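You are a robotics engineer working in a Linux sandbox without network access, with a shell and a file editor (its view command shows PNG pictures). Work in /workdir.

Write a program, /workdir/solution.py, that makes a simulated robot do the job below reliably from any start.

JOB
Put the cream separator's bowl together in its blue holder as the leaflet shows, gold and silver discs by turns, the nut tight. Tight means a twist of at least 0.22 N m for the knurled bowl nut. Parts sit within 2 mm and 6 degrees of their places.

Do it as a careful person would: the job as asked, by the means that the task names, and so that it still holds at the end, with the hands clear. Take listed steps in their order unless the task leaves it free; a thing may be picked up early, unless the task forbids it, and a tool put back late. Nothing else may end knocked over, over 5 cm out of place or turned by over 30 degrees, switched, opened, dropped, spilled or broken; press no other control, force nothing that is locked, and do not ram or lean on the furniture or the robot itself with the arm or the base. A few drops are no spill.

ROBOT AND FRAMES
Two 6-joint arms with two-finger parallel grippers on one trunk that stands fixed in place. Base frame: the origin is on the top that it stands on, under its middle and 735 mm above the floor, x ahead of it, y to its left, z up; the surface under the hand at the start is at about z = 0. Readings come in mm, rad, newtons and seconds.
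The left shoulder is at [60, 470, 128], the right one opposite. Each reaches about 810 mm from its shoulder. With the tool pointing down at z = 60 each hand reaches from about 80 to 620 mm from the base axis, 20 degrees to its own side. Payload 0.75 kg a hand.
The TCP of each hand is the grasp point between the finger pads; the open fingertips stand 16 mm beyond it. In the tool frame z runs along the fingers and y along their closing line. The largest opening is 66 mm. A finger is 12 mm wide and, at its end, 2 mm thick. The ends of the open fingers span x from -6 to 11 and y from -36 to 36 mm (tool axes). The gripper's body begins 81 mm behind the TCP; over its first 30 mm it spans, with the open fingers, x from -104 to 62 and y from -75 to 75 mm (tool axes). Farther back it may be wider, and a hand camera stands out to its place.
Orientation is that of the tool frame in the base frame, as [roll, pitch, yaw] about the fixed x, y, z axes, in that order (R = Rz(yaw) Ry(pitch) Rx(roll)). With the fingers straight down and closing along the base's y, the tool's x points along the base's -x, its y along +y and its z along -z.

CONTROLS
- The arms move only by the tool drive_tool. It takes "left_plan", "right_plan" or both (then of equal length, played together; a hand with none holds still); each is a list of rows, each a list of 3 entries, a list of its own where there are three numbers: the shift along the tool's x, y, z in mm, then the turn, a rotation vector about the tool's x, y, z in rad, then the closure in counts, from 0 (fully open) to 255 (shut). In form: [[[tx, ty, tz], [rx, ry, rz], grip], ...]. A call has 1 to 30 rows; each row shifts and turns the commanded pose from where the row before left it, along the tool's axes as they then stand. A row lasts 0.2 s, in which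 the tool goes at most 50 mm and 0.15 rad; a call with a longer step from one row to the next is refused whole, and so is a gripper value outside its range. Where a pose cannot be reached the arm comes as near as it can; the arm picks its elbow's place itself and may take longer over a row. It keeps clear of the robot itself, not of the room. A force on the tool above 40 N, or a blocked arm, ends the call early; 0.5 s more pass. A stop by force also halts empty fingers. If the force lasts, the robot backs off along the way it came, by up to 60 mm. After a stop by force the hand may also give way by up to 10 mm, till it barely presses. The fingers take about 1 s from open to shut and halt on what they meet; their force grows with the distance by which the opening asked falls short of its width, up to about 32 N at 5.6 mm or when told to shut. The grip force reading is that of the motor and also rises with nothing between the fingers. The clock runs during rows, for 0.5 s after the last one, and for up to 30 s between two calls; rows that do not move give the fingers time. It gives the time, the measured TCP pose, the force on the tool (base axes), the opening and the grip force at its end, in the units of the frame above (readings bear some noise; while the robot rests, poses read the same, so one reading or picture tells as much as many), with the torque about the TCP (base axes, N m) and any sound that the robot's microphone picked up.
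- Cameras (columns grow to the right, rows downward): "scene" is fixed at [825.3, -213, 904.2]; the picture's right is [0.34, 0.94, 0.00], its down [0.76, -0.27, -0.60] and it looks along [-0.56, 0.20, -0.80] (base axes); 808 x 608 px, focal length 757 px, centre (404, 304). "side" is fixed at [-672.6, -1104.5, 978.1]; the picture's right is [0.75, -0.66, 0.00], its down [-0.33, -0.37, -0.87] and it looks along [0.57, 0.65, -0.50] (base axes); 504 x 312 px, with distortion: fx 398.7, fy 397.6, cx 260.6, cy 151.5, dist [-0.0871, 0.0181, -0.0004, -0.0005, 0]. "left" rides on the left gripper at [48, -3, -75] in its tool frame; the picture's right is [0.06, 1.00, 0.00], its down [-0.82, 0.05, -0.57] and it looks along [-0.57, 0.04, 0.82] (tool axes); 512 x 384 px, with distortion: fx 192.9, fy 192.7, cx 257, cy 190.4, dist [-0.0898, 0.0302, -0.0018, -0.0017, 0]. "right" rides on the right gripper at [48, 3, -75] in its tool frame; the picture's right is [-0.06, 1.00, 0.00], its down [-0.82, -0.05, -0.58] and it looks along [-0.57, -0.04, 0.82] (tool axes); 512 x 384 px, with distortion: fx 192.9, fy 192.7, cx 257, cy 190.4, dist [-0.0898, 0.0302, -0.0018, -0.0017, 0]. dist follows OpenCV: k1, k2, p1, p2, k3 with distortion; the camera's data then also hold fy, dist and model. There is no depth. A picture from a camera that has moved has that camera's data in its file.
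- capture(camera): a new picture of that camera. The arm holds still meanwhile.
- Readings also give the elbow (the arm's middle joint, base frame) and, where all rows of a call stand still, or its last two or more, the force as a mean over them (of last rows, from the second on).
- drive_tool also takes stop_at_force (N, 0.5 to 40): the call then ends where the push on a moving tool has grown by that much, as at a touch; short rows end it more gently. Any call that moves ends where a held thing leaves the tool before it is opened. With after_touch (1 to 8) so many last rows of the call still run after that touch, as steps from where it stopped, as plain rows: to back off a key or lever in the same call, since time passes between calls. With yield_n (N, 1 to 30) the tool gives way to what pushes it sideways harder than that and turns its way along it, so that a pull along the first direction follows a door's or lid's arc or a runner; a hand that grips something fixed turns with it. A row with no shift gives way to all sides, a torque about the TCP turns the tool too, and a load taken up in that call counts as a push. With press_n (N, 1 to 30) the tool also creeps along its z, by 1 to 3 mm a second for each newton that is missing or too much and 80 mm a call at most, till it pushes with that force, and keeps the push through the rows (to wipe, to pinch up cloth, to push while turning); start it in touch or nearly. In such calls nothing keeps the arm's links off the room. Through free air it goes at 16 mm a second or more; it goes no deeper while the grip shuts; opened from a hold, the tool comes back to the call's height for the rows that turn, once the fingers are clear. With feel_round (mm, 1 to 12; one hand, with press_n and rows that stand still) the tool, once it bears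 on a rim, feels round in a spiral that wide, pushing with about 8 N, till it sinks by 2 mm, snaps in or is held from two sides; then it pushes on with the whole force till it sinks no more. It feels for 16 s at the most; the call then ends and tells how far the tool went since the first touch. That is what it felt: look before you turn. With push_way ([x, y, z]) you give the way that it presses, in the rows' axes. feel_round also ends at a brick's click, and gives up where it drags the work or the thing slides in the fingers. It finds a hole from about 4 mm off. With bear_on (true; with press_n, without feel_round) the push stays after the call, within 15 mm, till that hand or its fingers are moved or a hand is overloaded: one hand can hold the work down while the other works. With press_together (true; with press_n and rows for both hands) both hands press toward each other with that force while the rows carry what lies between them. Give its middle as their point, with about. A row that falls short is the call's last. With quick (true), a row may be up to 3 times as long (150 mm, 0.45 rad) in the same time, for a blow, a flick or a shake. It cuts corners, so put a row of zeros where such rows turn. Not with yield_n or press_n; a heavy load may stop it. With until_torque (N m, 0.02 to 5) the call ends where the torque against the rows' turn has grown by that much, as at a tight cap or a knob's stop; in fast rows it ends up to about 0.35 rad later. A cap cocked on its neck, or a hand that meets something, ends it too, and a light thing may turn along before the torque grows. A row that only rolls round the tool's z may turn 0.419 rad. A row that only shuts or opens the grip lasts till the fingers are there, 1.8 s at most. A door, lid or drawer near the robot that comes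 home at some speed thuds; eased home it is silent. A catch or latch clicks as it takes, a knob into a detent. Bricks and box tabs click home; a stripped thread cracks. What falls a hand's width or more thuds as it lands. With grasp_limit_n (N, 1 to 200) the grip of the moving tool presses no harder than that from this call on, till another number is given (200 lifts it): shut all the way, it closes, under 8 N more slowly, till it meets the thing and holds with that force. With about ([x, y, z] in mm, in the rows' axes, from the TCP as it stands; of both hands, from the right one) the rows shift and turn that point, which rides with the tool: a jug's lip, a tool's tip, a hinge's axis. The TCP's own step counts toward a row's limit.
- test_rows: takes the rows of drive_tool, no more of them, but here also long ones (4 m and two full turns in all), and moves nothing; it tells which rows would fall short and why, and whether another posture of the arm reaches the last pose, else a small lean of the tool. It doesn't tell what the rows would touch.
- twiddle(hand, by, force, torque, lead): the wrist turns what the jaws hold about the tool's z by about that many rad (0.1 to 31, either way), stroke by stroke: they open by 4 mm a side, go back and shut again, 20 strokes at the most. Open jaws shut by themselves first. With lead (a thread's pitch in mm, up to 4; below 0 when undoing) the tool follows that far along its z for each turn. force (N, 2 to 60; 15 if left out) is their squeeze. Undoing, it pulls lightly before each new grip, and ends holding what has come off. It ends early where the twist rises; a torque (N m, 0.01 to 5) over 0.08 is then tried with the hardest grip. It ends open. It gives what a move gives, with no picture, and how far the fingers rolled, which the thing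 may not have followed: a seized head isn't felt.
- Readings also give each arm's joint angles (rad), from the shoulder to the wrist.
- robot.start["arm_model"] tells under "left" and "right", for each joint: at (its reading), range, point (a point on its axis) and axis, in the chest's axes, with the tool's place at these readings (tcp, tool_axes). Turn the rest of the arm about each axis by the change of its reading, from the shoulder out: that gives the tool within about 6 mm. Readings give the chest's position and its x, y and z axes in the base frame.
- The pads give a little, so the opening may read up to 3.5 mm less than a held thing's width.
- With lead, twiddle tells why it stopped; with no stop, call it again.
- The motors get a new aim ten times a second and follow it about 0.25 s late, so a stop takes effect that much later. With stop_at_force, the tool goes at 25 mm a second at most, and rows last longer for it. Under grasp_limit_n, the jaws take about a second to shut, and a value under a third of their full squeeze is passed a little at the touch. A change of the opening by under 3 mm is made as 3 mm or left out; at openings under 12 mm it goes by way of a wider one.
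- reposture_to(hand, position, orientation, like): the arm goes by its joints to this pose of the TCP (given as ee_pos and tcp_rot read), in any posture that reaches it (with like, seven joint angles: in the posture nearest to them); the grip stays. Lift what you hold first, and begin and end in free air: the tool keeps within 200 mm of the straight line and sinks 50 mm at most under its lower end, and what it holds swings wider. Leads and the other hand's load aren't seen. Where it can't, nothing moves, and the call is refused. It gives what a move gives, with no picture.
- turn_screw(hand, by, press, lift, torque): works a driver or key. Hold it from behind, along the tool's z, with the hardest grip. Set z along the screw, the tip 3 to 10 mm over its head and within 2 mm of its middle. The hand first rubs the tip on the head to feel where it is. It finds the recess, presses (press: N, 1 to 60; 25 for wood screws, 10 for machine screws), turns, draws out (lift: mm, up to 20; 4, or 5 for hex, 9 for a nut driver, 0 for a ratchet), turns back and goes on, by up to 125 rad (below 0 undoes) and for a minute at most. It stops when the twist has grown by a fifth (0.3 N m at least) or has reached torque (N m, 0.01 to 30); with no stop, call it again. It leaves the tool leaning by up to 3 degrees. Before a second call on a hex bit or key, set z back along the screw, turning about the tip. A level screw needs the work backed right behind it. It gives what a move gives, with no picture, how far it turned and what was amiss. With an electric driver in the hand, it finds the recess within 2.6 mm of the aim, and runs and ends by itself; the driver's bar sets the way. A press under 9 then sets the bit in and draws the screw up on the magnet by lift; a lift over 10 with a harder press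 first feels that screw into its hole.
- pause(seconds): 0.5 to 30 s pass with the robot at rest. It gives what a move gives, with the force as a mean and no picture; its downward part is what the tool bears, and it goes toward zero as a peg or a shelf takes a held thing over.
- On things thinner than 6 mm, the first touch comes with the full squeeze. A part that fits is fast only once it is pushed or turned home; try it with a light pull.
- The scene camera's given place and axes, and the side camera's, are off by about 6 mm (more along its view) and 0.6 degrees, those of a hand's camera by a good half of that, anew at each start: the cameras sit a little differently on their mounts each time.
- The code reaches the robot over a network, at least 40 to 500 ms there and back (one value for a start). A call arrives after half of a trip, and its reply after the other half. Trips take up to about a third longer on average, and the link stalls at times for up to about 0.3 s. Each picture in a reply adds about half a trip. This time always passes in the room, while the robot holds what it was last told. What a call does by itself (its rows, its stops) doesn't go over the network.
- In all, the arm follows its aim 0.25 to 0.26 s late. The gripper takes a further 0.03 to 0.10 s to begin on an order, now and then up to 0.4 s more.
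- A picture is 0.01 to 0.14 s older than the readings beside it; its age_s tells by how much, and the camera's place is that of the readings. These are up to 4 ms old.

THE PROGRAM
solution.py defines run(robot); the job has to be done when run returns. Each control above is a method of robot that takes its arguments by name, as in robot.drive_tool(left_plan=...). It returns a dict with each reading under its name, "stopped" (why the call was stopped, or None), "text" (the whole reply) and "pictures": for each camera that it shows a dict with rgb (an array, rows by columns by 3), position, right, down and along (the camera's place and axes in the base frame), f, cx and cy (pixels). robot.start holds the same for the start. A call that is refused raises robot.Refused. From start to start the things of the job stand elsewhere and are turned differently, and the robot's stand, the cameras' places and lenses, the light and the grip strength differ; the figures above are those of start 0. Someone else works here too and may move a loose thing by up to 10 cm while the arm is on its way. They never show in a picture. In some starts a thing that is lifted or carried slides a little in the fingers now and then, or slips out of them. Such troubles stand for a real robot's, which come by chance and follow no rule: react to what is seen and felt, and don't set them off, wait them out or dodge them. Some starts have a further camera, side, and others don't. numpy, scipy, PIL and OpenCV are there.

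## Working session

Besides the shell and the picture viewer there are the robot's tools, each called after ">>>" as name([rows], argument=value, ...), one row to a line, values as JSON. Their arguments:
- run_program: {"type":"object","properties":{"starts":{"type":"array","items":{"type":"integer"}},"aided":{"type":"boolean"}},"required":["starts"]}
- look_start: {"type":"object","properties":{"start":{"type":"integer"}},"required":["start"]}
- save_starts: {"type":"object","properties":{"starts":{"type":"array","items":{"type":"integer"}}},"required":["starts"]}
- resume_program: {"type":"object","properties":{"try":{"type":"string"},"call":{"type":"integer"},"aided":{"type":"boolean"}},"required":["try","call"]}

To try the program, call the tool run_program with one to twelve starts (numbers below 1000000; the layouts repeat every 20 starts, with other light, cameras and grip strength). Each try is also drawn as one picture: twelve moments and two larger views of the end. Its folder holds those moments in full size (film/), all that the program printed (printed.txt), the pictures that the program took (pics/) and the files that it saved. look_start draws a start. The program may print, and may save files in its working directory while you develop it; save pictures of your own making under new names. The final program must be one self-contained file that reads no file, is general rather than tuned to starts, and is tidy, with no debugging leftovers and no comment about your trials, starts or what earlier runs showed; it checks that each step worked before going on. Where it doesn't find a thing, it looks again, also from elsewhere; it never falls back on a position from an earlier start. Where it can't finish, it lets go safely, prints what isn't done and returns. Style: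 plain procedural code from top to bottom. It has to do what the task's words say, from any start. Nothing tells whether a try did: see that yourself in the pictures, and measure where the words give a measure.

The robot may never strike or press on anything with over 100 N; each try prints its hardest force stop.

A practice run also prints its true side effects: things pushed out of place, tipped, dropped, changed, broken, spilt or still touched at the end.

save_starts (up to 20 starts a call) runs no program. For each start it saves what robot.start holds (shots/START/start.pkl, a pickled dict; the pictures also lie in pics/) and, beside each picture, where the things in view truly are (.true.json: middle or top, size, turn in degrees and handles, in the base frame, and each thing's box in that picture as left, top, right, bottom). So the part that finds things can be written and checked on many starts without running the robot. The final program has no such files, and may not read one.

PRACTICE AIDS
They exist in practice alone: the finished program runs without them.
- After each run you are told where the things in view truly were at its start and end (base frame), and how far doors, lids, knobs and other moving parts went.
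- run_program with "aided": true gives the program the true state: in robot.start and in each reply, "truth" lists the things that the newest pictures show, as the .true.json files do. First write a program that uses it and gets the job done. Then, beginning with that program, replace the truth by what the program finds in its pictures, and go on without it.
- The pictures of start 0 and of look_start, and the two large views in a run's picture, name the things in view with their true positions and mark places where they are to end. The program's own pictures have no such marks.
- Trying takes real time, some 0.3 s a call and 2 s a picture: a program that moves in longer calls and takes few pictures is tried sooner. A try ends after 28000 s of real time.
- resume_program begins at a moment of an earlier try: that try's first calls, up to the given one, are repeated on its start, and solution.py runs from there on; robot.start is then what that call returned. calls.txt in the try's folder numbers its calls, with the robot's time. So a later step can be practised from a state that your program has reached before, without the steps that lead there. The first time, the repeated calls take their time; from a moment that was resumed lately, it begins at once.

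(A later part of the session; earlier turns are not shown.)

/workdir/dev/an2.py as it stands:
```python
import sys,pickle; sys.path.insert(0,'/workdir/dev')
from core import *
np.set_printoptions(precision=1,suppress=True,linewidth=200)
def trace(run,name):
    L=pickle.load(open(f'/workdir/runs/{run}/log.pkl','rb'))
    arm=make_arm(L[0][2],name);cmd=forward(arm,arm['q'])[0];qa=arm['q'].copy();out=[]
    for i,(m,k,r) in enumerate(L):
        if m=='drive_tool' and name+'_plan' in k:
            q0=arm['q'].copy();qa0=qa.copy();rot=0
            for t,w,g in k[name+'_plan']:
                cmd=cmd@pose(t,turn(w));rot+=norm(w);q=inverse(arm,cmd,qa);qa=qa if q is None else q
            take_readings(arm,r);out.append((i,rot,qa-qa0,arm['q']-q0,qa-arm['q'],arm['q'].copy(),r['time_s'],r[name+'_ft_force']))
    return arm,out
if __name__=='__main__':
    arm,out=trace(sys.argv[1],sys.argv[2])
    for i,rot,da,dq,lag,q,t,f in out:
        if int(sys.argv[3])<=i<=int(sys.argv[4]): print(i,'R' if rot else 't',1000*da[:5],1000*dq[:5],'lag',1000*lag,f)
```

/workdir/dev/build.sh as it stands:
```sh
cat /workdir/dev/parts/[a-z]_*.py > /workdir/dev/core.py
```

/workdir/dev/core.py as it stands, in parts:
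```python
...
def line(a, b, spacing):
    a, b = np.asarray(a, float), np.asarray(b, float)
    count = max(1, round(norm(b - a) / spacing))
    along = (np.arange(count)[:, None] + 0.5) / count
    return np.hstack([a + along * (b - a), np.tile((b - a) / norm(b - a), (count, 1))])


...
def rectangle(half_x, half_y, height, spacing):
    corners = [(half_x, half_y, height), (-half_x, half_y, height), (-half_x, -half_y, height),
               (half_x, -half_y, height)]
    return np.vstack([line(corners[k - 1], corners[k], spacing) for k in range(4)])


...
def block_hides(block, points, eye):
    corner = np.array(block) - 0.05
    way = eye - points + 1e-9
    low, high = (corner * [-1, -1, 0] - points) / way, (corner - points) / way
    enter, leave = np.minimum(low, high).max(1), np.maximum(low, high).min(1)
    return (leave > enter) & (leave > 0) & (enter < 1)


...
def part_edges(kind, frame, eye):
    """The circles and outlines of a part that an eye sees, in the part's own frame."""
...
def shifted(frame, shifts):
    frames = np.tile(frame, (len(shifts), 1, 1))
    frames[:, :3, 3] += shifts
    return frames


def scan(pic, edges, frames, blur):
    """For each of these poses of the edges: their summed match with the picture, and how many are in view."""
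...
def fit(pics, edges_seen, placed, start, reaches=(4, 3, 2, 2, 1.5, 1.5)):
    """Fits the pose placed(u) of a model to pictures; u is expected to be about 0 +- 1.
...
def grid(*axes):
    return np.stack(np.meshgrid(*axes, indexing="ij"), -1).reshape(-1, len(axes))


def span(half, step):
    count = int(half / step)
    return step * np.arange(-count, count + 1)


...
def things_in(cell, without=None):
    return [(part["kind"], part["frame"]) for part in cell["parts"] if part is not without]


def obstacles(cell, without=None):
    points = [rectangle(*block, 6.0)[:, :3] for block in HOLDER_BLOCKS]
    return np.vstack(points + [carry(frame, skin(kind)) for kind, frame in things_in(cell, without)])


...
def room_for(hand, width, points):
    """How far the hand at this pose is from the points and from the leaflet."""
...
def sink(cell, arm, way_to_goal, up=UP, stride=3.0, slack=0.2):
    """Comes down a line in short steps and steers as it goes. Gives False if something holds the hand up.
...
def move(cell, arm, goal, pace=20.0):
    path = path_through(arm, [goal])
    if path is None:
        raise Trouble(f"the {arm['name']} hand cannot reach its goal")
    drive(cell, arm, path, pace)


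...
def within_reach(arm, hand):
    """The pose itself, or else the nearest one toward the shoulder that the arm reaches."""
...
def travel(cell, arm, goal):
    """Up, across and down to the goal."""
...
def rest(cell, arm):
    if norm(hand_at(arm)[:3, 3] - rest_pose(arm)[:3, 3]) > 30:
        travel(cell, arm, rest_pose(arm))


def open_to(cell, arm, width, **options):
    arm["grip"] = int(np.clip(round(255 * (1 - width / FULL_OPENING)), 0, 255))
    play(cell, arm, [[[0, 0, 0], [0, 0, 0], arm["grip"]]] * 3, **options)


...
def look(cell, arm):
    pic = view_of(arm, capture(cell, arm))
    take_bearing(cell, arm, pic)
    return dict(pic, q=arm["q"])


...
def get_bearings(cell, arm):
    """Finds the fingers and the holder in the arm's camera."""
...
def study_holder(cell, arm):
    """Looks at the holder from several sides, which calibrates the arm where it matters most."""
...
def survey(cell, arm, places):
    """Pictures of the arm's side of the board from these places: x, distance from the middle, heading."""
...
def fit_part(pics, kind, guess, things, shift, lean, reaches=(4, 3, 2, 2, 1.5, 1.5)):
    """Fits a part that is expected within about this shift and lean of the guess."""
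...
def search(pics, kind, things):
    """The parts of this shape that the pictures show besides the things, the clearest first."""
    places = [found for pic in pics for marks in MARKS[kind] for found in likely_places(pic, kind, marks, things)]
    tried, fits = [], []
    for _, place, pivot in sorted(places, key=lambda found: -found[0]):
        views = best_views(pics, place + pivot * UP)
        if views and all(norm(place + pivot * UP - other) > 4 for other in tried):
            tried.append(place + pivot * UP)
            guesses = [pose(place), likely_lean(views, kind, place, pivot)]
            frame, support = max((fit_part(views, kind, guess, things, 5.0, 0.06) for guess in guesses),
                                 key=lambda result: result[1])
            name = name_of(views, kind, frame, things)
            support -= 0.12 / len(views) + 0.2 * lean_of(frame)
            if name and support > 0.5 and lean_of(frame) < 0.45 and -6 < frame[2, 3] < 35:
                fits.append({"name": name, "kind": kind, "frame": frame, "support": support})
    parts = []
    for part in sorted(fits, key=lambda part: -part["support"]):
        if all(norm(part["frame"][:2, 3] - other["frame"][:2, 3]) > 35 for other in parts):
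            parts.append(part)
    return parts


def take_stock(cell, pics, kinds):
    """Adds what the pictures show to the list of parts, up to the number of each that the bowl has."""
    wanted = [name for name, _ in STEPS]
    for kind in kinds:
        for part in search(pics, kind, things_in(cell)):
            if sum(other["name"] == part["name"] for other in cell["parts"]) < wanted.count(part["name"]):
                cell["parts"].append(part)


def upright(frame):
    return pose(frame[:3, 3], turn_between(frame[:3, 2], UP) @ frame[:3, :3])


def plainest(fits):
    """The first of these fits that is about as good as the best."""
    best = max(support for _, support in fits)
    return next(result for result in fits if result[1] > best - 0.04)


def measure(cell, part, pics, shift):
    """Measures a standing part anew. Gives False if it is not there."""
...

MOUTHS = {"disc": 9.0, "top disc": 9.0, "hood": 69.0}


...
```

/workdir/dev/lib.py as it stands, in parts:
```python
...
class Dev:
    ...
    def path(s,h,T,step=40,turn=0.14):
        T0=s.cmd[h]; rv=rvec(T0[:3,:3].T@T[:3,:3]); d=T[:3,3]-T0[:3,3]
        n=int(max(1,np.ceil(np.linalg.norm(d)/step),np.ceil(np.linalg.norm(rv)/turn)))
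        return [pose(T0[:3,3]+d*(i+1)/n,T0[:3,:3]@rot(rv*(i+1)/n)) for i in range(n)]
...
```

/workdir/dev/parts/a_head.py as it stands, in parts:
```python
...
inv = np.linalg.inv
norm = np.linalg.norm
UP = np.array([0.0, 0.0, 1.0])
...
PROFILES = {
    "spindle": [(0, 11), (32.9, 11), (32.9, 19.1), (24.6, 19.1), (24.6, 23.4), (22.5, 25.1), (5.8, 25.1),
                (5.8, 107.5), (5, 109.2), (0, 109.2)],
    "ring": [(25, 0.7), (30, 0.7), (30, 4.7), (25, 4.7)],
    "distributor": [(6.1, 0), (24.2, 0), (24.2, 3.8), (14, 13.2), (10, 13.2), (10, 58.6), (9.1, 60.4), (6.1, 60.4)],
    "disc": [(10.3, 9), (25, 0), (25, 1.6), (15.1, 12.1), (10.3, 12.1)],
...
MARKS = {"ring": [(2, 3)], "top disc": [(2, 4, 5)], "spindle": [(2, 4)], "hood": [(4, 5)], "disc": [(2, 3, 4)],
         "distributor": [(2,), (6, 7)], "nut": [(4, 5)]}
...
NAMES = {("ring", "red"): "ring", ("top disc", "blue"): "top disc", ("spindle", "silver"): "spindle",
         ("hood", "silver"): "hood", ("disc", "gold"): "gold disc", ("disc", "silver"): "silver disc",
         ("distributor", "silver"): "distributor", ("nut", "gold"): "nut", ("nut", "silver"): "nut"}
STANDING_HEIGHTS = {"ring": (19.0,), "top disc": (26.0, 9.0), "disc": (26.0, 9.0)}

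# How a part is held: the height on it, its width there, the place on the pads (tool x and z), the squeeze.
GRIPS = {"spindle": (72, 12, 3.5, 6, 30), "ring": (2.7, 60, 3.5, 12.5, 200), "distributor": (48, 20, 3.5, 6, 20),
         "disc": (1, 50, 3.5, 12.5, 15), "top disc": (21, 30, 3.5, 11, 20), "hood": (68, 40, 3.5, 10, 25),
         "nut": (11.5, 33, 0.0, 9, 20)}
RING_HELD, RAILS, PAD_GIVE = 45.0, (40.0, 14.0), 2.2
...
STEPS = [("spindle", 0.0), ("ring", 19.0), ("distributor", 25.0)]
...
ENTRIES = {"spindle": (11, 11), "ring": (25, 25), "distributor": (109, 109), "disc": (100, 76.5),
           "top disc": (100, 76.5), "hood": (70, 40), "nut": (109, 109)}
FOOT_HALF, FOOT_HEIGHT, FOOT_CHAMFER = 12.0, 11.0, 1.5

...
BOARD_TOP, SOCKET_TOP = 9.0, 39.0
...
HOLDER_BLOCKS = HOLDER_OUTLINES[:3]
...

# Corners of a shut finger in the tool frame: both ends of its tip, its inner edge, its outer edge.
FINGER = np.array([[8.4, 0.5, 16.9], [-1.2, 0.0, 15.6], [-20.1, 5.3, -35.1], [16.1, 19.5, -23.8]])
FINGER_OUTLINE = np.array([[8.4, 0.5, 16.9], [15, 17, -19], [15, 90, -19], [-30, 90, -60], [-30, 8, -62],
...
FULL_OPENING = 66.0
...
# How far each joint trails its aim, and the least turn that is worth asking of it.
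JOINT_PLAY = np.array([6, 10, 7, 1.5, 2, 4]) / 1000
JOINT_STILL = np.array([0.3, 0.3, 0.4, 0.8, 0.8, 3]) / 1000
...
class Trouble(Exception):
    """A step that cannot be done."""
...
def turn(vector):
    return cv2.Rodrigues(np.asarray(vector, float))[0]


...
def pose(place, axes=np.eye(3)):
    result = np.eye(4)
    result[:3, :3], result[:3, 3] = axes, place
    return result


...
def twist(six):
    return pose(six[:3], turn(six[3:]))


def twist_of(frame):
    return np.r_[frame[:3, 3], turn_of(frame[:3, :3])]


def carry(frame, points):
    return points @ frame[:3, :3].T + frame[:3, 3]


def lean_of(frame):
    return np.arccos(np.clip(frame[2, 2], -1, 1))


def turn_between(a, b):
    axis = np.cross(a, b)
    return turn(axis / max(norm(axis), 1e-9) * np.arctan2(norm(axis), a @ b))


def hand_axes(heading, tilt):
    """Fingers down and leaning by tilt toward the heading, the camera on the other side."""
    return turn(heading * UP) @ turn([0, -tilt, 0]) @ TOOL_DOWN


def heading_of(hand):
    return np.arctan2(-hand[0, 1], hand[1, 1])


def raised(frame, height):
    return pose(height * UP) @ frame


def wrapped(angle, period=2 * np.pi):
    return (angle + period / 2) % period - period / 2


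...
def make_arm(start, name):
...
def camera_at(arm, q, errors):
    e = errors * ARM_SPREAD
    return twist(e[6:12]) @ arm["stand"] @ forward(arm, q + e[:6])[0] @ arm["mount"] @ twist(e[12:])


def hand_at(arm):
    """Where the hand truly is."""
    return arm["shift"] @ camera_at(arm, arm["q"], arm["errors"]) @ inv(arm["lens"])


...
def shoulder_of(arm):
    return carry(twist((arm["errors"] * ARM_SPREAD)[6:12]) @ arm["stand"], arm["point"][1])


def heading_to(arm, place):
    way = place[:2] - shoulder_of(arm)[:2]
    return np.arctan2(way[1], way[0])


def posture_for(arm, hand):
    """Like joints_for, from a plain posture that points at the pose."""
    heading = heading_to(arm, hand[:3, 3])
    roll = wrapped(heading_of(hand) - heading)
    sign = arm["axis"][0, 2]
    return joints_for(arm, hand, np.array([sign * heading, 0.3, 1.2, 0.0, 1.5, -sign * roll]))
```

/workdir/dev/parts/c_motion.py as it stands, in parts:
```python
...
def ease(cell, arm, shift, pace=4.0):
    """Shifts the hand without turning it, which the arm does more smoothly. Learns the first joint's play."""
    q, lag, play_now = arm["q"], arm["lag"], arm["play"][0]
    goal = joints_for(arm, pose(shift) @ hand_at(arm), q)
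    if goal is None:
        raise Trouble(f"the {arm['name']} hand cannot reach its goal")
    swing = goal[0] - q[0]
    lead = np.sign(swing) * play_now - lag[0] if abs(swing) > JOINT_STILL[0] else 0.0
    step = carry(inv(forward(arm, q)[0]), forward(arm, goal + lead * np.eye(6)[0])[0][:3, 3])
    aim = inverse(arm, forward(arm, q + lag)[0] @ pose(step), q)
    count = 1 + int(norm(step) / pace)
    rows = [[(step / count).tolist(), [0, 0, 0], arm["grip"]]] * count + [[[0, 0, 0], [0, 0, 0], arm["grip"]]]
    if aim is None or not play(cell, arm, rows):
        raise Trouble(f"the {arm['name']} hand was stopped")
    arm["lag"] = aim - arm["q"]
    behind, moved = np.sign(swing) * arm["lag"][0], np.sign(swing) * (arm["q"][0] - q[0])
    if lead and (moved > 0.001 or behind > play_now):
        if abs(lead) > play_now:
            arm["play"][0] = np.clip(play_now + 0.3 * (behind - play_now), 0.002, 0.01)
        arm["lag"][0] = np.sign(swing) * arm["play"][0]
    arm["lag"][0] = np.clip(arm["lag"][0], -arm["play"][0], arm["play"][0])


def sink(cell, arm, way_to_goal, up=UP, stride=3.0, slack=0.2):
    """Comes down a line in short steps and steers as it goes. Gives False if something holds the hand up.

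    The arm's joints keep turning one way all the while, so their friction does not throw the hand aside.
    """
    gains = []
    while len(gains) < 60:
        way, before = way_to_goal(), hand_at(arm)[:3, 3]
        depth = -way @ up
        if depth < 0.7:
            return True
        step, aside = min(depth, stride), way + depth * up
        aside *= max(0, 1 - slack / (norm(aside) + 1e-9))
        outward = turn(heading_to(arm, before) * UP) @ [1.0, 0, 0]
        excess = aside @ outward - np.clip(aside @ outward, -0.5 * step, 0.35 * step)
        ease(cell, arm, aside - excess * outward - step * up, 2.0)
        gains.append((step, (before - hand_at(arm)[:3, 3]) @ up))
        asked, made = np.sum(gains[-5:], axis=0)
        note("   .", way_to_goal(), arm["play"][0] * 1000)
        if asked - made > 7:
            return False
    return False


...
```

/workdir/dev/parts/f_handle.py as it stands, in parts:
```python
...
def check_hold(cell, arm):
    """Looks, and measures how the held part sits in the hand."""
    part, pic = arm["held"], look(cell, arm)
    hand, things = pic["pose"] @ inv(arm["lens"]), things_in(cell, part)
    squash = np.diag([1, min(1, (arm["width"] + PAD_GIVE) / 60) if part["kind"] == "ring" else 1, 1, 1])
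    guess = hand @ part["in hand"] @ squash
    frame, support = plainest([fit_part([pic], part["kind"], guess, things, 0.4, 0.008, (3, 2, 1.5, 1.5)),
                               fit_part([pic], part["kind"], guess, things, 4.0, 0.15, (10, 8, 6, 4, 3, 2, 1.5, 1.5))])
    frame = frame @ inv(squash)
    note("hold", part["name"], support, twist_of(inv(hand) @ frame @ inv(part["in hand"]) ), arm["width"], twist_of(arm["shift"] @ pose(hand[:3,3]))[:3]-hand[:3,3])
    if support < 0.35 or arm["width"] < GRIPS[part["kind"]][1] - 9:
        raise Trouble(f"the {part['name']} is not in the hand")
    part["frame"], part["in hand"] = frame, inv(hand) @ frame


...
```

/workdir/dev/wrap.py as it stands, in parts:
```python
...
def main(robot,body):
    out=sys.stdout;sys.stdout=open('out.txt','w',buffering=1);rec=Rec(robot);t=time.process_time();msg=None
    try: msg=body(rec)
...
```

```bash
cd /workdir; cat > dev/o.sh <<'E'
#!/bin/sh
# compact view of out.txt: sink steps joined on one line
python3 - "$@" <<'P'
import sys,re
L=open('/workdir/runs/%s/out.txt'%sys.argv[1]).read().split('\n');steps=len(sys.argv)>2 and sys.argv[2]=='s';buf=[]
for l in L:
    l=re.sub(r' +',' ',l).replace('[ ','[').replace(' ]',']');l=re.sub(r'(\.\d\d)\d+',r'\1',l)
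    if l.startswith(' . '):
        v=[float(x) for x in re.findall(r'-?[\d.]+',l[3:])];buf.append('%.1f,%.1f,%.0f'%tuple(v[:3]));continue
    if buf and steps: print('    ',' '.join(buf))
    buf=[]
    print(l[:400])
P
E
chmod +x dev/o.sh; dev/o.sh 011_start0 s | head -90
```

```text
[('ring', [80.0, -275.0, 19.0], 0.89), ('top disc', [95.0, 340.0, 26.0], 0.9), ('spindle', [129.0, -162.0, 9.0], 0.81), ('hood', [-74.0, -406.0, 9.0], 0.73), ('gold disc', [5.0, 255.0, 26.0], 0.93), ('gold disc', [95.0, 255.0, 26.0], 0.92), ('silver disc', [-85.0, 255.0, 26.0], 0.92), ('gold disc', [-85.0, 340.0, 26.0], 0.9), ('gold disc', [95.0, 170.0, 26.0], 0.89), ('silver disc', [-85.0, 170.0,
===== spindle # 43
pick spindle right 0.68 0.24 [129.29 -161.75 8.57] 0.0
     -0.3,1.7,-34 0.6,1.3,-29 1.2,0.4,-25 -0.6,-0.9,-20 -1.4,-1.7,-18 0.4,1.0,-11 0.1,-0.1,-11 -0.2,-0.8,-8 -1.3,-0.1,-4 1.0,-0.3,1
 at [1.02 -0.32 0.59]
hold spindle 0.83 [0.18 0.01 -0.47 0.01 0. -0.] 11.3 [0.07 -0.03 0.14]
hold spindle 0.80 [0.08 0.01 -0.09 0. -0. -0.] 11.3 [0.2 -0.09 0.04]
hold spindle 0.90 [-0.12 -0.09 0.14 -0. 0. 0.] 11.3 [0.07 -0.94 -0.08]
foot 0.47 0.83
hold spindle 0.87 [-0.06 0.07 1.21 -0. 0.07 0.] 11.3 [0.13 -1.11 0.29]
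foot 0.46 0.79
hold spindle 0.86 [0.23 -0.03 -0.01 -0. -0. 0.] 11.3 [0.2 -0.13 0.37]
hold spindle 0.86 [0.05 0.01 -0.07 0. -0. -0.] 11.3 [0.15 -0.01 -0.04]
     -0.4,-0.3,-12 -0.9,-0.9,-10 0.7,-0.8,-5
 down 20 False [0.71 -0.82 -4.84] 0.00
hold spindle 0.89 [0.02 0.01 -0.05 -0. -0. 0.] 11.3 [0.26 -0.27 0.07]
     -0.6,1.7,-8 0.8,0.4,-8 0.0,-0.8,-7 -0.3,0.2,-4 0.9,-0.1,-3 0.5,-0.6,-1 -0.3,-0.4,-0
 down 12 True [-0.35 -0.43 -0.2] 0.00
     -0.3,0.7,-6 -0.6,0.5,-4 -0.8,-0.2,-2 -0.8,-0.2,0
 down 3 True [-0.8 -0.17 0.4] 0.00
     -0.5,-0.6,-6 -1.0,-1.1,-5 -1.5,-1.7,-6
 down -6.0 False [-1.48 -1.68 -5.58] 0.01
hold spindle 0.92 [-0.02 0.03 -0.21 0. 0.02 0.] 11.3 [0.11 -0.2 0.12]
seated True [0.54 0.48 -0.31] 0.00
 TRUE #98 [('wl spindle', [0.0, 0.0], [28.0, 137.0], 0, 90.0)]
===== ring # 99
pick ring right 0.34 0.08 [79.59 -275.27 18.71] 0.0
     0.6,0.0,-13 0.1,-0.2,-10 -0.7,-0.5,-7 0.8,0.3,-2 0.6,0.4,-1
 at [0.6 0.36 -0.65]
hold ring 0.82 [-0.01 -0.74 3.24 -0.03 -0.08 0.] 45.2 [0. 0. 0.]
Traceback (most recent call last):
 File "/workdir/dev/wrap.py", line 26, in main
 try: msg=body(rec)
 ~~~~^^^^^
 File "solution.py", line 25, in body
 pick_up(cell,part,arm,heading,tilt)
 ~~~~~~~^^^^^^^^^^^^^^^^^^^^^^^^^^^^
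 File "/workdir/dev/core.py", line 1078, in pick_up
 check_hold(cell, arm)
 ~~~~~~~~~~^^^^^^^^^^^
 File "/workdir/dev/core.py", line 1051, in check_hold
 raise Trouble(f"the {part['name']} is not in the hand")
core.Trouble: the ring is not in the hand
```

```bash
cd /workdir; python3 dev/an2.py 011_start0 right 45 57 | cut -c1-120;python3 dev/an2.py 011_start0 right 73 95 | cut -c1-120
```

```text
45 R [  0.8  14.6  68.4  -6.5 -77.5] [ -1.8  18.3  58.4   1.6 -71.7] lag [-2.8  4.2 12.3 -9.1 -3.4 -2.6] [1.6, 2.0, 3.6]
47 t [ -3.8  -1.1  15.3   0.9 -14.3] [ -3.4   1.1  20.3  -0.4 -15.4] lag [-3.2  2.   7.2 -7.8 -2.3 -1.5] [1.6, 2.7, 2.9]
48 t [ 16.    5.8   4.5  -4.3 -10.1] [ 3.9  5.4  6.8 -6.5 -6.9] lag [ 8.9  2.4  5.  -5.5 -5.5  9.2] [-3.4, -3.0, 0.1]
49 t [ 1.1  7.4  1.8 -0.4 -9.2] [ 2.1  7.8  0.1  0.  -1.9] lag [  7.9   2.    6.7  -5.9 -12.8   8.6] [-3.6, -5.1, 0.8]
50 t [-13.1   6.5   3.2   3.3  -9.9] [ -0.2  10.2  -0.4  -0.2 -11.7] lag [ -5.   -1.7  10.3  -2.4 -10.9  -5.5] [-4.3, -2
51 t [ -0.6   0.6  12.7   0.  -13.4] [  0.   -0.    7.2   0.8 -15.2] lag [-5.5 -1.1 15.9 -3.2 -9.1 -3.7] [1.8, 2.5, 4.2]
52 t [ -1.   -2.8  18.4   0.1 -15.6] [ -2.3   0.5  23.2   0.9 -16.7] lag [-4.2 -4.4 11.1 -4.  -8.  -2. ] [3.2, 4.0, 1.9]
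53 t [13.7  6.7  3.1 -3.8 -9.5] [ 2.1  0.7  1.8 -2.4 -7.3] lag [  7.4   1.6  12.5  -5.4 -10.1   8.2] [2.5, 0.4, 3.0]
54 t [ -0.    4.    7.3  -0.1 -11.3] [ -0.    2.6   4.5   2.  -10.2] lag [  7.5   2.9  15.3  -7.5 -11.2   9.4] [2.3, 1.1
55 t [-15.2   2.2  10.3   4.  -12.7] [ -1.9   5.8   6.   -1.5 -11.8] lag [ -5.9  -0.7  19.6  -2.  -12.2  -4.4] [0.5, 1.0
56 t [ 16.    1.1  11.2  -4.5 -12. ] [  3.3  -0.4  15.4  -0.4 -14. ] lag [  6.8   0.7  15.4  -6.1 -10.2   8.1] [2.3, 0.8
57 t [0. 0. 0. 0. 0.] [ 1.7 -0.3  8.5 -4.9 -4. ] lag [ 5.1  1.   6.8 -1.2 -6.2  3.8] [-0.2, -1.5, 4.0]
74 R [-13.5 -15.7  76.8  -3.8 -68.6] [ -4.   -0.8  75.8  -3.2 -62.8] lag [ -4.9 -19.9  18.4   4.3 -14.4  -3.4] [4.1, 7.5
76 t [ -2.6   7.    5.    0.9 -12.1] [-2.8  0.5  2.8 -0.6 -9.2] lag [ -4.7 -13.3  20.7   5.7 -17.2  -7.6] [2.1, 5.2, 1.6
77 t [  0.3   1.5  14.3  -0.1 -15.8] [ -0.3  -1.   10.7   0.3 -14.7] lag [ -4.1 -10.8  24.2   5.4 -18.3  -6. ] [1.9, 3.7
78 t [ 14.1  -1.3  19.   -4.8 -17.7] [  3.5   1.   13.7  -2.9 -12.7] lag [  6.5 -13.1  29.5   3.5 -23.3   3. ] [2.2, 1.7
80 t [-15.1  -0.5   7.7   5.2  -7.2] [ -4.    1.2  14.    0.7 -11.2] lag [ -4.6 -14.8  23.2   8.  -19.3  -8.8] [2.5, 5.0
81 t [15.1  3.8  0.2 -5.2 -4.1] [ 3.9  0.1  1.7 -1.7 -3.7] lag [  6.5 -11.1  21.8   4.5 -19.7   2.5] [0.2, -2.7, -0.1]
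82 t [-13.4   3.5   1.    4.7  -4.5] [-1.5 -0.3  3.4  3.2 -9.2] lag [ -5.4  -7.3  19.4   6.  -15.   -7.6] [1.4, 2.3, 1.4
83 t [-0.6 -0.5  7.6  0.2 -7.1] [ -1.7  -0.9  11.    0.6 -10.1] lag [ -4.3  -6.8  16.    5.6 -12.   -6.5] [0.5, 3.2, 1.1
84 t [12.3  1.3  4.4 -4.3 -5.8] [ 3.9  1.6  0.2 -4.2  0.2] lag [  4.1  -7.1  20.2   5.5 -18.   -0.3] [0.0, -2.1, 0.4]
85 t [-12.9   2.3   3.1   4.6  -5.3] [-2.2  5.9 -1.5  4.9 -2.5] lag [ -6.6 -10.7  24.8   5.2 -20.9  -8.6] [-2.5, -1.4, 0
86 t [-1.1 -0.4  3.   0.4 -2.6] [-1.1 -0.7  3.3 -0.8 -4.6] lag [ -6.6 -10.4  24.4   6.4 -18.9  -9.1] [-0.5, 2.4, 1.0]
87 t [ 0.   2.   6.8  0.  -8.8] [-1.2  0.6 10.7  0.5 -9.3] lag [ -5.4  -9.   20.5   6.  -18.4  -7.9] [1.6, 2.8, 1.3]
88 t [11.1  2.8  5.3 -3.9 -8.2] [ 0.   0.7  5.7 -0.8 -8.4] lag [  5.6  -6.8  20.1   2.8 -18.3   2.3] [0.2, -3.0, -1.0]
89 t [ 0.6  2.6  5.9 -0.2 -8.5] [ 1.3  4.1 -0.1 -2.  -3.9] lag [  4.9  -8.3  26.1   4.7 -22.8   2.6] [-0.3, -1.3, 0.7]
90 t [ 1.3  0.6  4.7 -0.5 -5.4] [ 0.2  0.5  6.4 -0.8 -8. ] lag [  6.   -8.2  24.5   5.  -20.2   1.6] [2.2, 1.7, 1.3]
91 t [  0.1   4.2  10.   -0.  -14.2] [  0.4  -0.7  12.6   0.8 -15.9] lag [  5.7  -3.3  21.9   4.2 -18.5   1.6] [2.7, 3.3
92 t [  0.    4.4   9.7   0.  -14.1] [ 0.4 -1.9  4.3 -1.5 -7.4] lag [  5.3   3.   27.3   5.7 -25.3   0.5] [0.6, -1.8, 8.
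93 t [  0.3   2.1  13.7  -0.1 -15.7] [-0.3 -2.1  4.3 -0.1 -7.2] lag [  5.9   7.2  36.6   5.7 -33.8   1.1] [-0.9, -1.7, 1
95 t [0. 0. 0. 0. 0.] [  3.2  13.6   5.5  -1.8 -14.1] lag [  2.6  -6.4  31.1   7.5 -19.7  -4.9] [1.3, 2.0, 4.2]
```

```bash
cd /workdir; python3 - <<'E'
p='dev/parts/c_motion.py';s=open(p).read()
s=s.replace("aside *= max(0, 1 - slack / (norm(aside) + 1e-9))","aside *= 0.8 * max(0, 1 - slack / (norm(aside) + 1e-9))")
s=s.replace("np.sum(gains[-5:], axis=0)","np.sum(gains[-6:], axis=0)").replace("asked - made > 7","asked - made > 10")
s=s.replace("np.clip(play_now + 0.3 * (behind - play_now), 0.002, 0.01)","np.clip(play_now + 0.4 * (behind - play_now), 0.002, 0.01)")
s=s.replace("if abs(swing) > JOINT_STILL[0] else 0.0","if abs(swing) > 2 * JOINT_STILL[0] else 0.0")
open(p,'w').write(s)
p='dev/parts/a_head.py';s=open(p).read()
s=s.replace("np.array([6, 10, 7, 1.5, 2, 4])","np.array([5.5, 10, 7, 1.5, 2, 4])")
s=s.replace('"ring": (2.7, 60,','"ring": (2.7, 60,')
open(p,'w').write(s)
p='dev/parts/f_handle.py';s=open(p).read()
s=s.replace('support < 0.35 or arm["width"] < GRIPS[part["kind"]][1] - 9','support < 0.35 or arm["width"] < min(RING_HELD, GRIPS[part["kind"]][1]) - 8')
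open(p,'w').write(s)
E
sh dev/build.sh
```

```text
(no output)
```

>>> run_program(starts=[0], aided=true)

```text
start 0: the program ran to its end; ended at 90 s after 44 calls; force stops 0; side effects: none; picture: runs/012_start0/film.png
truly, at the start (base frame, mm): bowl spindle middle [464.0, -147.0, 64.0], turned 66.0 degrees; sealing ring middle [415.0, -260.0, 22.0], turned -90.0 degrees; milk distributor middle [353.0, -391.0, 39.0], turned -34.0 degrees; pipped disc middle [340.0, 270.0, 32.0], turned -90.0 degrees; plain disc middle [250.0, 185.0, 32.0], turned -90.0 degrees; pipped disc middle [250.0, 355.0, 32.0], turned -90.0 degrees; plain disc middle [340.0, 185.0, 32.0], turned -90.0 degrees; pipped disc middle [430.0, 270.0, 32.0], turned -90.0 degrees; plain disc middle [340.0, 355.0, 32.0], turned -90.0 degrees; pipped disc middle [430.0, 185.0, 32.0], turned -90.0 degrees; plain disc middle [250.0, 270.0, 32.0], turned -90.0 degrees; necked top disc middle [430.0, 355.0, 39.0], turned -90.0 degrees; bowl hood middle [261.0, -390.0, 46.0], turned 38.0 degrees; knurled bowl nut middle [285.0, -295.0, 18.0], turned -90.0 degrees; separator bowl holder middle [335.0, 15.0, 24.0], turned -90.0 degrees; separator parts board middle [345.0, 15.0, 20.0], turned -90.0 degrees
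truly, at the end (base frame, mm): bowl spindle middle [447.0, -79.0, 64.0], turned 65.0 degrees; sealing ring middle [415.0, -260.0, 22.0], turned -90.0 degrees; milk distributor middle [353.0, -391.0, 39.0], turned -34.0 degrees; pipped disc middle [340.0, 270.0, 32.0], turned -90.0 degrees; plain disc middle [250.0, 185.0, 32.0], turned -90.0 degrees; pipped disc middle [250.0, 355.0, 32.0], turned -90.0 degrees; plain disc middle [340.0, 185.0, 32.0], turned -90.0 degrees; pipped disc middle [430.0, 270.0, 32.0], turned -90.0 degrees; plain disc middle [340.0, 355.0, 32.0], turned -90.0 degrees; pipped disc middle [430.0, 185.0, 32.0], turned -90.0 degrees; plain disc middle [250.0, 270.0, 32.0], turned -90.0 degrees; necked top disc middle [430.0, 355.0, 39.0], turned -90.0 degrees; bowl hood middle [261.0, -390.0, 46.0], turned 38.0 degrees; knurled bowl nut middle [285.0, -295.0, 18.0], turned -90.0 degrees; separator bowl leaflet middle [620.0, 15.0, 133.0], turned -90.0 degrees; separator bowl holder middle [335.0, 15.0, 24.0], turned -90.0 degrees
EXC core.Trouble: the spindle is not where it was calls 45 cpu 52
```

```bash
cd /workdir; dev/o.sh 012_start0 s | sed -n '/== ring/,$p' | head -70
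```

```text
(no output)
```

```bash
cd /workdir; cat > dev/parts/f_grip.py <<'E'


# ---------------------------------------------------------------- keeping track of parts

def other_arm(cell, arm):
    return next(other for other in cell["arms"] if other is not arm)


def loose_parts(cell, name):
    return [part for part in cell["parts"] if part["name"] == name and not part["seated"]]


def forget(cell, part, why):
    """Notes that a part has gone from where it was, and gives the trouble to be raised."""
    cell["parts"] = [other for other in cell["parts"] if other is not part]
    cell["lost"].append(part)
    return Trouble(f"the {part['name']} {why}")


def look_round(cell, place):
    """Pictures of the surroundings of a place, from several sides."""
    arm = min(cell["arms"], key=lambda arm: norm(shoulder_of(arm)[:2] - place[:2]))
    rest(cell, other_arm(cell, arm))
    pics = []
    for roll, back in [(0.0, 90), (0.8, 30), (0.0, -30), (-0.8, 30)]:
        heading = heading_to(arm, place) + roll
        x, y, _ = place - turn(heading * UP) @ [back, 0, 0]
        travel(cell, arm, within_reach(arm, pose([np.clip(x, -150, 130), y, 200], hand_axes(heading, 0.0))))
        pics.append(look(cell, arm))
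    return pics


def seek(cell, name):
    """The nearest loose part of this name. Looks for parts that have gone, and farther afield if need be."""
    while cell["lost"]:
        part = cell["lost"].pop()
        take_stock(cell, look_round(cell, part["frame"][:3, 3]), part["kind"])
    for places in SURVEYS:
        for arm in cell["arms"]:
            if not loose_parts(cell, name):
                rest(cell, other_arm(cell, arm))
                take_stock(cell, survey(cell, arm, places), KINDS[name])
    if not loose_parts(cell, name):
        raise Trouble(f"no {name} was found")
    return min(loose_parts(cell, name), key=lambda part: norm(part["frame"][:2, 3]))


# ---------------------------------------------------------------- choosing a grip

def grip_pose(kind, frame, heading, tilt):
    height, _, pad_x, pad_z, _ = GRIPS[kind]
    axes = turn_between(UP, frame[:3, 2]) @ hand_axes(heading, tilt)
    return pose(carry(frame, height * UP) - axes @ [pad_x, 0, pad_z], axes)


def hover_height(kind):
    return max(45.0, np.max(PROFILES[kind], axis=0)[1] - GRIPS[kind][0] + 30)


def strain(arm, hands):
    """A cost for how nearly these poses stretch the arm out; infinite if one is out of reach."""
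    postures = [posture_for(arm, hand) for hand in hands]
    if any(q is None for q in postures):
        return np.inf
    return max(3 * max(0, 1.0 - q[2]) ** 2 + 3 * max(0, 0.5 - abs(q[4])) for q in postures)


def seat_strain(arm, kind, tilt):
    top = pose((SOCKET_TOP - FOOT_HEIGHT + ENTRIES[kind][0] + 40) * UP)
    rolls = (-0.8, 0.8) if kind == "spindle" else (0.0,)
    return strain(arm, [grip_pose(kind, top, heading_to(arm, np.zeros(3)) + roll, tilt) for roll in rolls])


def best_grip(cell, part, choices):
    """The best way to take a part, from choices of (cost, arm, tilt): the arm, the heading and the tilt."""
    kind, frame, points = part["kind"], part["frame"], obstacles(cell, part)
    if kind == "ring":
        points = np.vstack([points, frame[:3, 3] + rectangle(*RAILS, 0.0, 4.0)[:, :3]])
    ways = [(cost + 0.1 * abs(roll), arm, heading_to(arm, frame[:3, 3]) + roll, tilt)
            for cost, arm, tilt in choices if cost < np.inf for roll in span(2.8, 0.2)]
    least, best = np.inf, None
    for cost, arm, heading, tilt in sorted(ways, key=lambda way: way[0]):
        if cost < least:
            hand = grip_pose(kind, frame, heading, tilt)
            hands = [pose(share * hover_height(kind) * frame[:3, 2]) @ hand for share in (0, 0.5, 1)]
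            cost += strain(arm, hands[::2])
        if cost < least:
            room = min(room_for(hand, FULL_OPENING, points) for hand in hands)
            cost += 0.1 * max(0, 12 - room) if room > 2 else np.inf
        if cost < least:
            least, best = cost, (arm, heading, tilt)
    return best


def plan_grip(cell, part):
    """A grip with which the same arm can also set the part on."""
    tilts = [0.0] if part["kind"] == "nut" else np.arange(0, 0.65, 0.08)
    return best_grip(cell, part, [(tilt + seat_strain(arm, part["kind"], tilt), arm, tilt)
                                  for arm in cell["arms"] for tilt in tilts])


# ---------------------------------------------------------------- taking parts

def fit_in_hand(pic, hand, part, width, things):
    """Fits the held part, which may have slid or swung between the pads. The ring is squashed by them."""
    kind = part["kind"]
    squash = np.diag([1, min(1, (width + PAD_GIVE) / GRIPS[kind][1]) if kind == "ring" else 1, 1, 1])
    guess = hand @ part["in hand"] @ squash
    fits = [fit_part([pic], kind, guess, things, 0.4, 0.008, (3, 2, 1.5, 1.5)),
            fit_part([pic], kind, guess, things, 3.0, 0.1, (8, 6, 4, 3, 2, 1.5, 1.5))]
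    if plainest(fits)[1] < 0.7:
        pads = hand @ pose([GRIPS[kind][2], 0, GRIPS[kind][3]])
        for swing in span(1.2, 0.2):
            swung = pads @ pose(np.zeros(3), turn([0, swing, 0])) @ inv(pads) @ guess
            frames = shifted(swung, grid(span(10, 1.5), [0.0], span(18, 1.5)) @ hand[:3, :3].T)
            totals, _ = scan(pic, part_edges(kind, swung, pic["pose"][:3, 3]), frames, 1.5)
            frame, support = fit_part([pic], kind, frames[totals.argmax()], things, 2.0, 0.1)
            fits.append((frame, support - 0.08))
    frame, support = plainest(fits)
    return frame @ inv(squash), support


def check_hold(cell, arm):
    """Looks, and measures how the held part sits in the hand."""
    part, pic = arm["held"], look(cell, arm)
    hand = pic["pose"] @ inv(arm["lens"])
    frame, support = fit_in_hand(pic, hand, part, arm["width"], things_in(cell, part))
    change = twist_of(inv(hand) @ frame @ inv(part["in hand"]))
    if support < 0.75 or norm(change[:3]) > 1: note("hold", part["name"], support, change, arm["width"])
    between = norm(carry(inv(hand) @ frame, GRIPS[part["kind"]][0] * UP) - [0, 0, GRIPS[part["kind"]][3]]) < 12
    if arm["width"] < 5 or part["kind"] == "ring" and (support < 0.5 or not between):
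        arm["held"] = None
        open_to(cell, arm, FULL_OPENING)
        raise forget(cell, part, "is not in the hand")
    if support > 0.5:
        part["frame"], part["in hand"] = frame, inv(hand) @ frame


def pick_up(cell, part, arm, heading, tilt):
    kind = part["kind"]
    height, _, _, _, squeeze = GRIPS[kind]

    def over(distance):
        return pose(distance * part["frame"][:3, 2]) @ grip_pose(kind, part["frame"], heading, tilt)

    rest(cell, other_arm(cell, arm))
    travel(cell, arm, over(hover_height(kind)))
    pics = [look(cell, arm)]
    if not measure(cell, part, pics, 5.0):
        raise forget(cell, part, "is not where it was")
    move(cell, arm, over(hover_height(kind) - 22), 8.0)
    pics.append(look(cell, arm))
    if not measure(cell, part, pics, 1.5):
        raise forget(cell, part, "is not where it was")
    note("pick", part["name"], arm["name"], heading, tilt, part["frame"][:3, 3], lean_of(part["frame"]))
    if not sink(cell, arm, lambda: over(0)[:3, 3] - hand_at(arm)[:3, 3], part["frame"][:3, 2], 4.0):
        raise forget(cell, part, "could not be reached")
    note("  at", over(0)[:3, 3] - hand_at(arm)[:3, 3])
    open_to(cell, arm, RING_HELD if kind == "ring" else 0.0, grasp_limit_n=squeeze)
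    facing = turn_between(UP, part["frame"][:3, 2]) @ turn(heading * UP)
    in_hand = inv(hand_at(arm)) @ pose(part["frame"][:3, 3], facing)
    part["in hand"] = pose([0, -carry(in_hand, height * UP)[1], 0]) @ in_hand
    arm["held"] = part
    check_hold(cell, arm)
    move(cell, arm, pose(25 * part["frame"][:3, 2]) @ hand_at(arm), 5.0)
    check_hold(cell, arm)


def hand_for(part, frame, heading, pitch=1e-6):
    """The hand's pose that holds the part at this frame, turned about its axis by steps of pitch to the heading."""
    swing = wrapped(heading - heading_of(frame @ inv(part["in hand"])))
    return frame @ pose(np.zeros(3), turn((swing - wrapped(swing, pitch)) * UP)) @ inv(part["in hand"])


def way_to(arm, frame):
    """How far the mouth of the held part's bore is from where this frame has it."""
    mouth = MOUTHS.get(arm["held"]["kind"], 0.0) * UP
    return carry(frame, mouth) - carry(hand_at(arm) @ arm["held"]["in hand"], mouth)


def let_go(cell, arm):
    part = arm["held"]
    part["frame"] = hand_at(arm) @ part["in hand"]
    arm["held"] = None
    open_to(cell, arm, FULL_OPENING)
    move(cell, arm, raised(hand_at(arm), 25), 6.0)


def put_down(cell, arm):
    """Stands the held part on a free spot of the board, if it can where both arms reach."""
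    part, points = arm["held"], obstacles(cell, arm["held"])
    middle = np.array([-100, (shoulder_of(arm)[1] + shoulder_of(other_arm(cell, arm))[1]) / 2, BOARD_TOP])
    radius = np.max(PROFILES[part["kind"]], axis=0)[0]
    for spot in sorted(middle + grid(np.arange(0, 200, 20.0), span(360, 20), [0.0]), key=lambda s: norm(s - middle)):
        hand = hand_for(part, pose(spot), heading_to(arm, spot))
        if (norm(points[:, :2] - spot[:2], axis=1).min() > radius + 18 and np.any(np.abs(spot[:2]) > HOLDER_BLOCKS[0][:2])
                and room_for(hand, FULL_OPENING, points) > 8 and strain(arm, [hand, raised(hand, 30)]) < np.inf):
            travel(cell, arm, raised(hand, 30))
            check_hold(cell, arm)
            sink(cell, arm, lambda: way_to(arm, pose(spot)), UP, 4.0, 2.0)
            let_go(cell, arm)
            return
    raise Trouble(f"there is no room to put the {part['name']} down")


def fetch(cell, name):
    """Takes a part up, and gives the arm that holds it. A part that this arm cannot reach is passed to it."""
    for _ in range(3):
        part = seek(cell, name)
        grip = plan_grip(cell, part)
        if grip:
            pick_up(cell, part, *grip)
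            return grip[0]
        grip = best_grip(cell, part, [(tilt, arm, tilt) for arm in cell["arms"] for tilt in np.arange(0, 0.65, 0.08)])
        if not grip:
            break
        pick_up(cell, part, *grip)
        put_down(cell, grip[0])
    raise forget(cell, part, "is out of reach")
E
cat > dev/parts/g_fit.py <<'E'


# ---------------------------------------------------------------- the spindle's square foot

def foot_edges(frame, eye):
    corners = FOOT_HALF * np.array([[1, 1, 0], [-1, 1, 0], [-1, -1, 0], [1, -1, 0]])
    outlines = [(FOOT_HALF - FOOT_CHAMFER, 0.0), (FOOT_HALF, FOOT_CHAMFER), (FOOT_HALF, FOOT_HEIGHT)]
    edges = np.vstack([line(corner + FOOT_CHAMFER * UP, corner + FOOT_HEIGHT * UP, 1.0) for corner in corners]
                      + [rectangle(half, half, height, 1.5) for half, height in outlines])
    points, eye = edges[:, :3] - (FOOT_CHAMFER + 0.05) * UP, carry(inv(frame), eye) - FOOT_CHAMFER * UP
    return edges[~block_hides((FOOT_HALF, FOOT_HALF, FOOT_HEIGHT), points, eye)]


def show_part(cell, arm, roll):
    """Holds the part up, its underside leaning toward the other hand, and gives that hand's picture of it."""
    part, other = arm["held"], other_arm(cell, arm)
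    place = np.array([-70, (shoulder_of(arm)[1] + shoulder_of(other)[1]) / 2, 205])
    heading = heading_to(other, place)
    frame = pose(place, turn(turn(heading * UP) @ [0, 0.55, 0]))
    travel(cell, arm, within_reach(arm, hand_for(part, frame, heading_to(arm, place) + roll)))
    check_hold(cell, arm)
    axes = hand_axes(heading, 0.68)
    eye = part["frame"][:3, 3] - turn(heading * UP) @ [145, 0, 25]
    travel(cell, other, pose(eye - axes @ other["lens"][:3, 3], axes))
    pic = look(cell, other)
    move(cell, other, pose(turn(heading * UP) @ [-70, 0, 0]) @ hand_at(other))
    return pic


def foot_turn(pic, guess):
    """How the spindle's foot is turned in this picture, and how well the picture bears that out."""
    frame, _ = fit_part([pic], "spindle", guess, [], 3.0, 0.01, (8, 6, 4, 3, 2, 1.5, 1.5))
    turns, spread = span(np.pi / 4, 0.02), np.array([0.8, 0.8, 0.8, 0.005, 0.005, 0.1])
    frames = [frame @ pose(np.zeros(3), turn(angle * UP)) for angle in turns]
    best = np.argmax([scan(pic, foot_edges(one, pic["pose"][:3, 3]), one[None], 0.5)[0][0] for one in frames])
    u, _, support, _ = fit([pic], foot_edges, lambda v: frames[best] @ twist(v * spread), np.zeros(6), (3, 2, 1.5, 1))
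    return turns[best] + u[5] * spread[5], support


def find_foot(cell, arm):
    """Finds how the held spindle's square foot is turned, from two views that agree."""
    part, found = arm["held"], []
    for roll in (-0.3, 0.3, 0.0, 0.6, -0.6):
        angle, support = foot_turn(show_part(cell, arm, roll), part["frame"])
        note("foot", angle, support)
        if support > 0.4:
            miss = min([wrapped(other - angle, np.pi / 2) for other in found], key=abs, default=np.inf)
            if abs(miss) < 0.06:
                part["in hand"] = part["in hand"] @ pose(np.zeros(3), turn((angle + miss / 2) * UP))
                return
            found.append(angle)
    raise Trouble("the spindle's foot could not be made out")


# ---------------------------------------------------------------- setting parts on

def set_on(cell, arm, seat):
    """Lowers the held part along the bowl's axis to its seat."""
    part, axis = arm["held"], cell["axis"]
    near, entry = ENTRIES[part["kind"]]
    heading, pitch = heading_to(arm, axis[:3, 3]), 1e-6
    if part["kind"] == "spindle":
        find_foot(cell, arm)
        pitch = np.pi / 2
    elif part["name"] not in cell.setdefault("shown", ["ring", "silver disc"]): cell["shown"].append(part["name"]); keep(part["name"], (show_part(cell, arm, 0.), part["frame"]))

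    def down_to(height, stride, slack):
        through = sink(cell, arm, lambda: way_to(arm, raised(axis, height)), UP, stride, slack)
        note("  down", height, through, way_to(arm, raised(axis, height)), lean_of(hand_at(arm) @ part["in hand"]))
        return through

    rest(cell, other_arm(cell, arm))
    travel(cell, arm, within_reach(arm, hand_for(part, raised(axis, near + 40), heading, pitch)))
    check_hold(cell, arm)
    move(cell, arm, hand_for(part, raised(axis, near + 22), heading, pitch), 6.0)
    check_hold(cell, arm)
    down_to(entry + 9, 5.0, 0.3)
    check_hold(cell, arm)
    down_to(entry + 1, 2.0, 0.2)
    if not down_to(max(seat, entry - 8), 3.0, 0.5) and way_to(arm, raised(axis, entry))[2] < 3:
        raise Trouble(f"the {part['name']} did not go on")
    down_to(seat - 6, 5.0, 0.8)
    check_hold(cell, arm)


def check_seat(cell, arm, part, seat):
    pics = [look(cell, arm)]
    found = measure(cell, part, pics, 3.0)
    note("seated", found, part["frame"][:3, 3] - cell["axis"][:3, 3], lean_of(part["frame"])); truth(cell)
    part["seated"] = True
    if part["kind"] == "spindle":
        cell["axis"] = pose(np.r_[part["frame"][:2, 3] / 2, cell["axis"][2, 3]])


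def add_part(cell, name, seat):
    """One step of the leaflet, tried again where something goes amiss."""
    for _ in range(6):
        try:
            arm = next((arm for arm in cell["arms"] if arm["held"]), None) or fetch(cell, name)
            part = arm["held"]
            set_on(cell, arm, seat)
            let_go(cell, arm)
            check_seat(cell, arm, part, seat)
            return
        except Trouble as trouble:
            print(f"Trying again: {trouble}.")
    raise Trouble(f"the {name} could not be set on")


def get_ready(cell):
    """Calibrates both arms and finds the parts."""
    for arm in cell["arms"]:
        get_bearings(cell, arm)
    sides = []
    for arm in cell["arms"]:
        rest(cell, other_arm(cell, arm))
        pics = study_holder(cell, arm) + survey(cell, arm, SURVEYS[0])
        sides.append([dict(pic, pose=camera_at(arm, pic["q"], arm["errors"])) for pic in pics])
    for kind in MARKS:
        for pics in sides if "disc" in kind else sides[::-1]:
            take_stock(cell, pics, kind)
    note([(p['name'],p['frame'][:3,3].round().tolist(),round(float(p['support']),2)) for p in cell['parts'] if p['support']<.8], len(cell["parts"]))
E
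rm dev/parts/f_handle.py
cat > dev/parts/zz_dev.py <<'E'


def note(*a):
    print(*[np.round(x, 3) if isinstance(x, (float, np.ndarray)) else x for x in a])


def keep(name, what):
    import pickle
    pickle.dump(what, open(name + ".pkl", "wb"))


def truth(cell):
    robot=cell['robot']
    if not robot.log[0][2].get('truth'): return
    H=cell.setdefault('H',np.array(([t['centre'] for t in robot.log[0][2]['truth'] if 'holder' in t['name']] or [[0,0,0]])[0])*[1,1,0])
    T=[l[2]['truth'] for l in robot.log if l[2].get('truth')][-1]
    T=sorted([t for t in T if 'separ' not in t['name'] and norm((np.array(t['centre'])-H)[:2])<60],key=lambda t:t['foot_top_z'][0])
    print('   TRUE #%d'%(len(robot.log)-1),' '.join('%s(%d,%d) %d-%d t%d'%(t['name'].split()[-2][:3]+t['name'].split()[-1][:3],*(np.array(t['centre'])-H)[:2],*t['foot_top_z'],t['tilt']) for t in T))
E
python3 - <<'E'
p='/workdir/dev/parts/e_find.py';s=open(p).read()
a=s.index('def take_stock');b=s.index('def upright')
s=s[:a]+'''def take_stock(cell, pics, kind):
    """Adds what the pictures show of this shape to the list of parts, up to the number that the bowl has."""
    missing = [name for name, _ in STEPS if KINDS[name] == kind]
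    for part in cell["parts"]:
        if part["name"] in missing:
            missing.remove(part["name"])
    for part in search(pics, kind, things_in(cell)) if missing else []:
        if part["name"] in missing:
            missing.remove(part["name"])
            cell["parts"].append(part)


'''+s[b:]
s=s.replace('"frame": frame, "support": support}','"frame": frame, "support": support, "seated": False}')
open(p,'w').write(s)
p='/workdir/dev/parts/a_head.py';s=open(p).read()
s=s.replace('STANDING_HEIGHTS =','KINDS = {name: kind for (kind, _), name in NAMES.items()}\nSTANDING_HEIGHTS =')
s=s.replace('FOOT_HALF, FOOT_HEIGHT,','MOUTHS = {"disc": 9.0, "top disc": 9.0, "hood": 69.0}\nFOOT_HALF, FOOT_HEIGHT,')
s=s.replace('''
# Corners of a shut finger''','''# Where an arm looks over its side of the board: x, the distance from the middle, the heading.
SURVEYS = [[(130, 240, 0.2), (60, 330, 0.0), (0, 200, 0.0), (-70, 320, 0.0), (-120, 200, -0.1)],
           [(100, 400, 0.5), (100, 150, 0.6), (-20, 130, 1.0), (-130, 110, 0.9), (-130, 280, -1.0), (20, 330, -1.2)]]

# Corners of a shut finger''')
open(p,'w').write(s)
E
cat dev/build.sh
cat > solution.py <<'E'
import sys; sys.path.insert(0,'/workdir/dev')
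import wrap,pickle
from core import *
def body(robot):
    cell={'robot':robot,'parts':[],'lost':[],'axis':pose((SOCKET_TOP-FOOT_HEIGHT)*UP),'arms':[make_arm(robot.start,n) for n in('left','right')]}
    get_ready(cell)
    for k,(name,seat) in enumerate(STEPS):
        keep('cell%d'%k,({a:b for a,b in cell.items() if a!='robot'},len(robot.log)-1))
        print('=====',k,name,'#',len(robot.log)-1)
        if name=='nut':break
        add_part(cell,name,seat)
    return 'ok'
def run(robot): wrap.main(robot,body)
E
```

```text
cat /workdir/dev/parts/[a-z]_*.py > /workdir/dev/core.py
```

```bash
cd /workdir; mv dev/parts/zz_dev.py dev/parts/z_dev.py; sh dev/build.sh; python3 -c "import sys; sys.path.insert(0,'dev'); import core"; python3 -m pyflakes dev/core.py 2>&1 | head
```

```text
python3.13: No module named pyflakes
```

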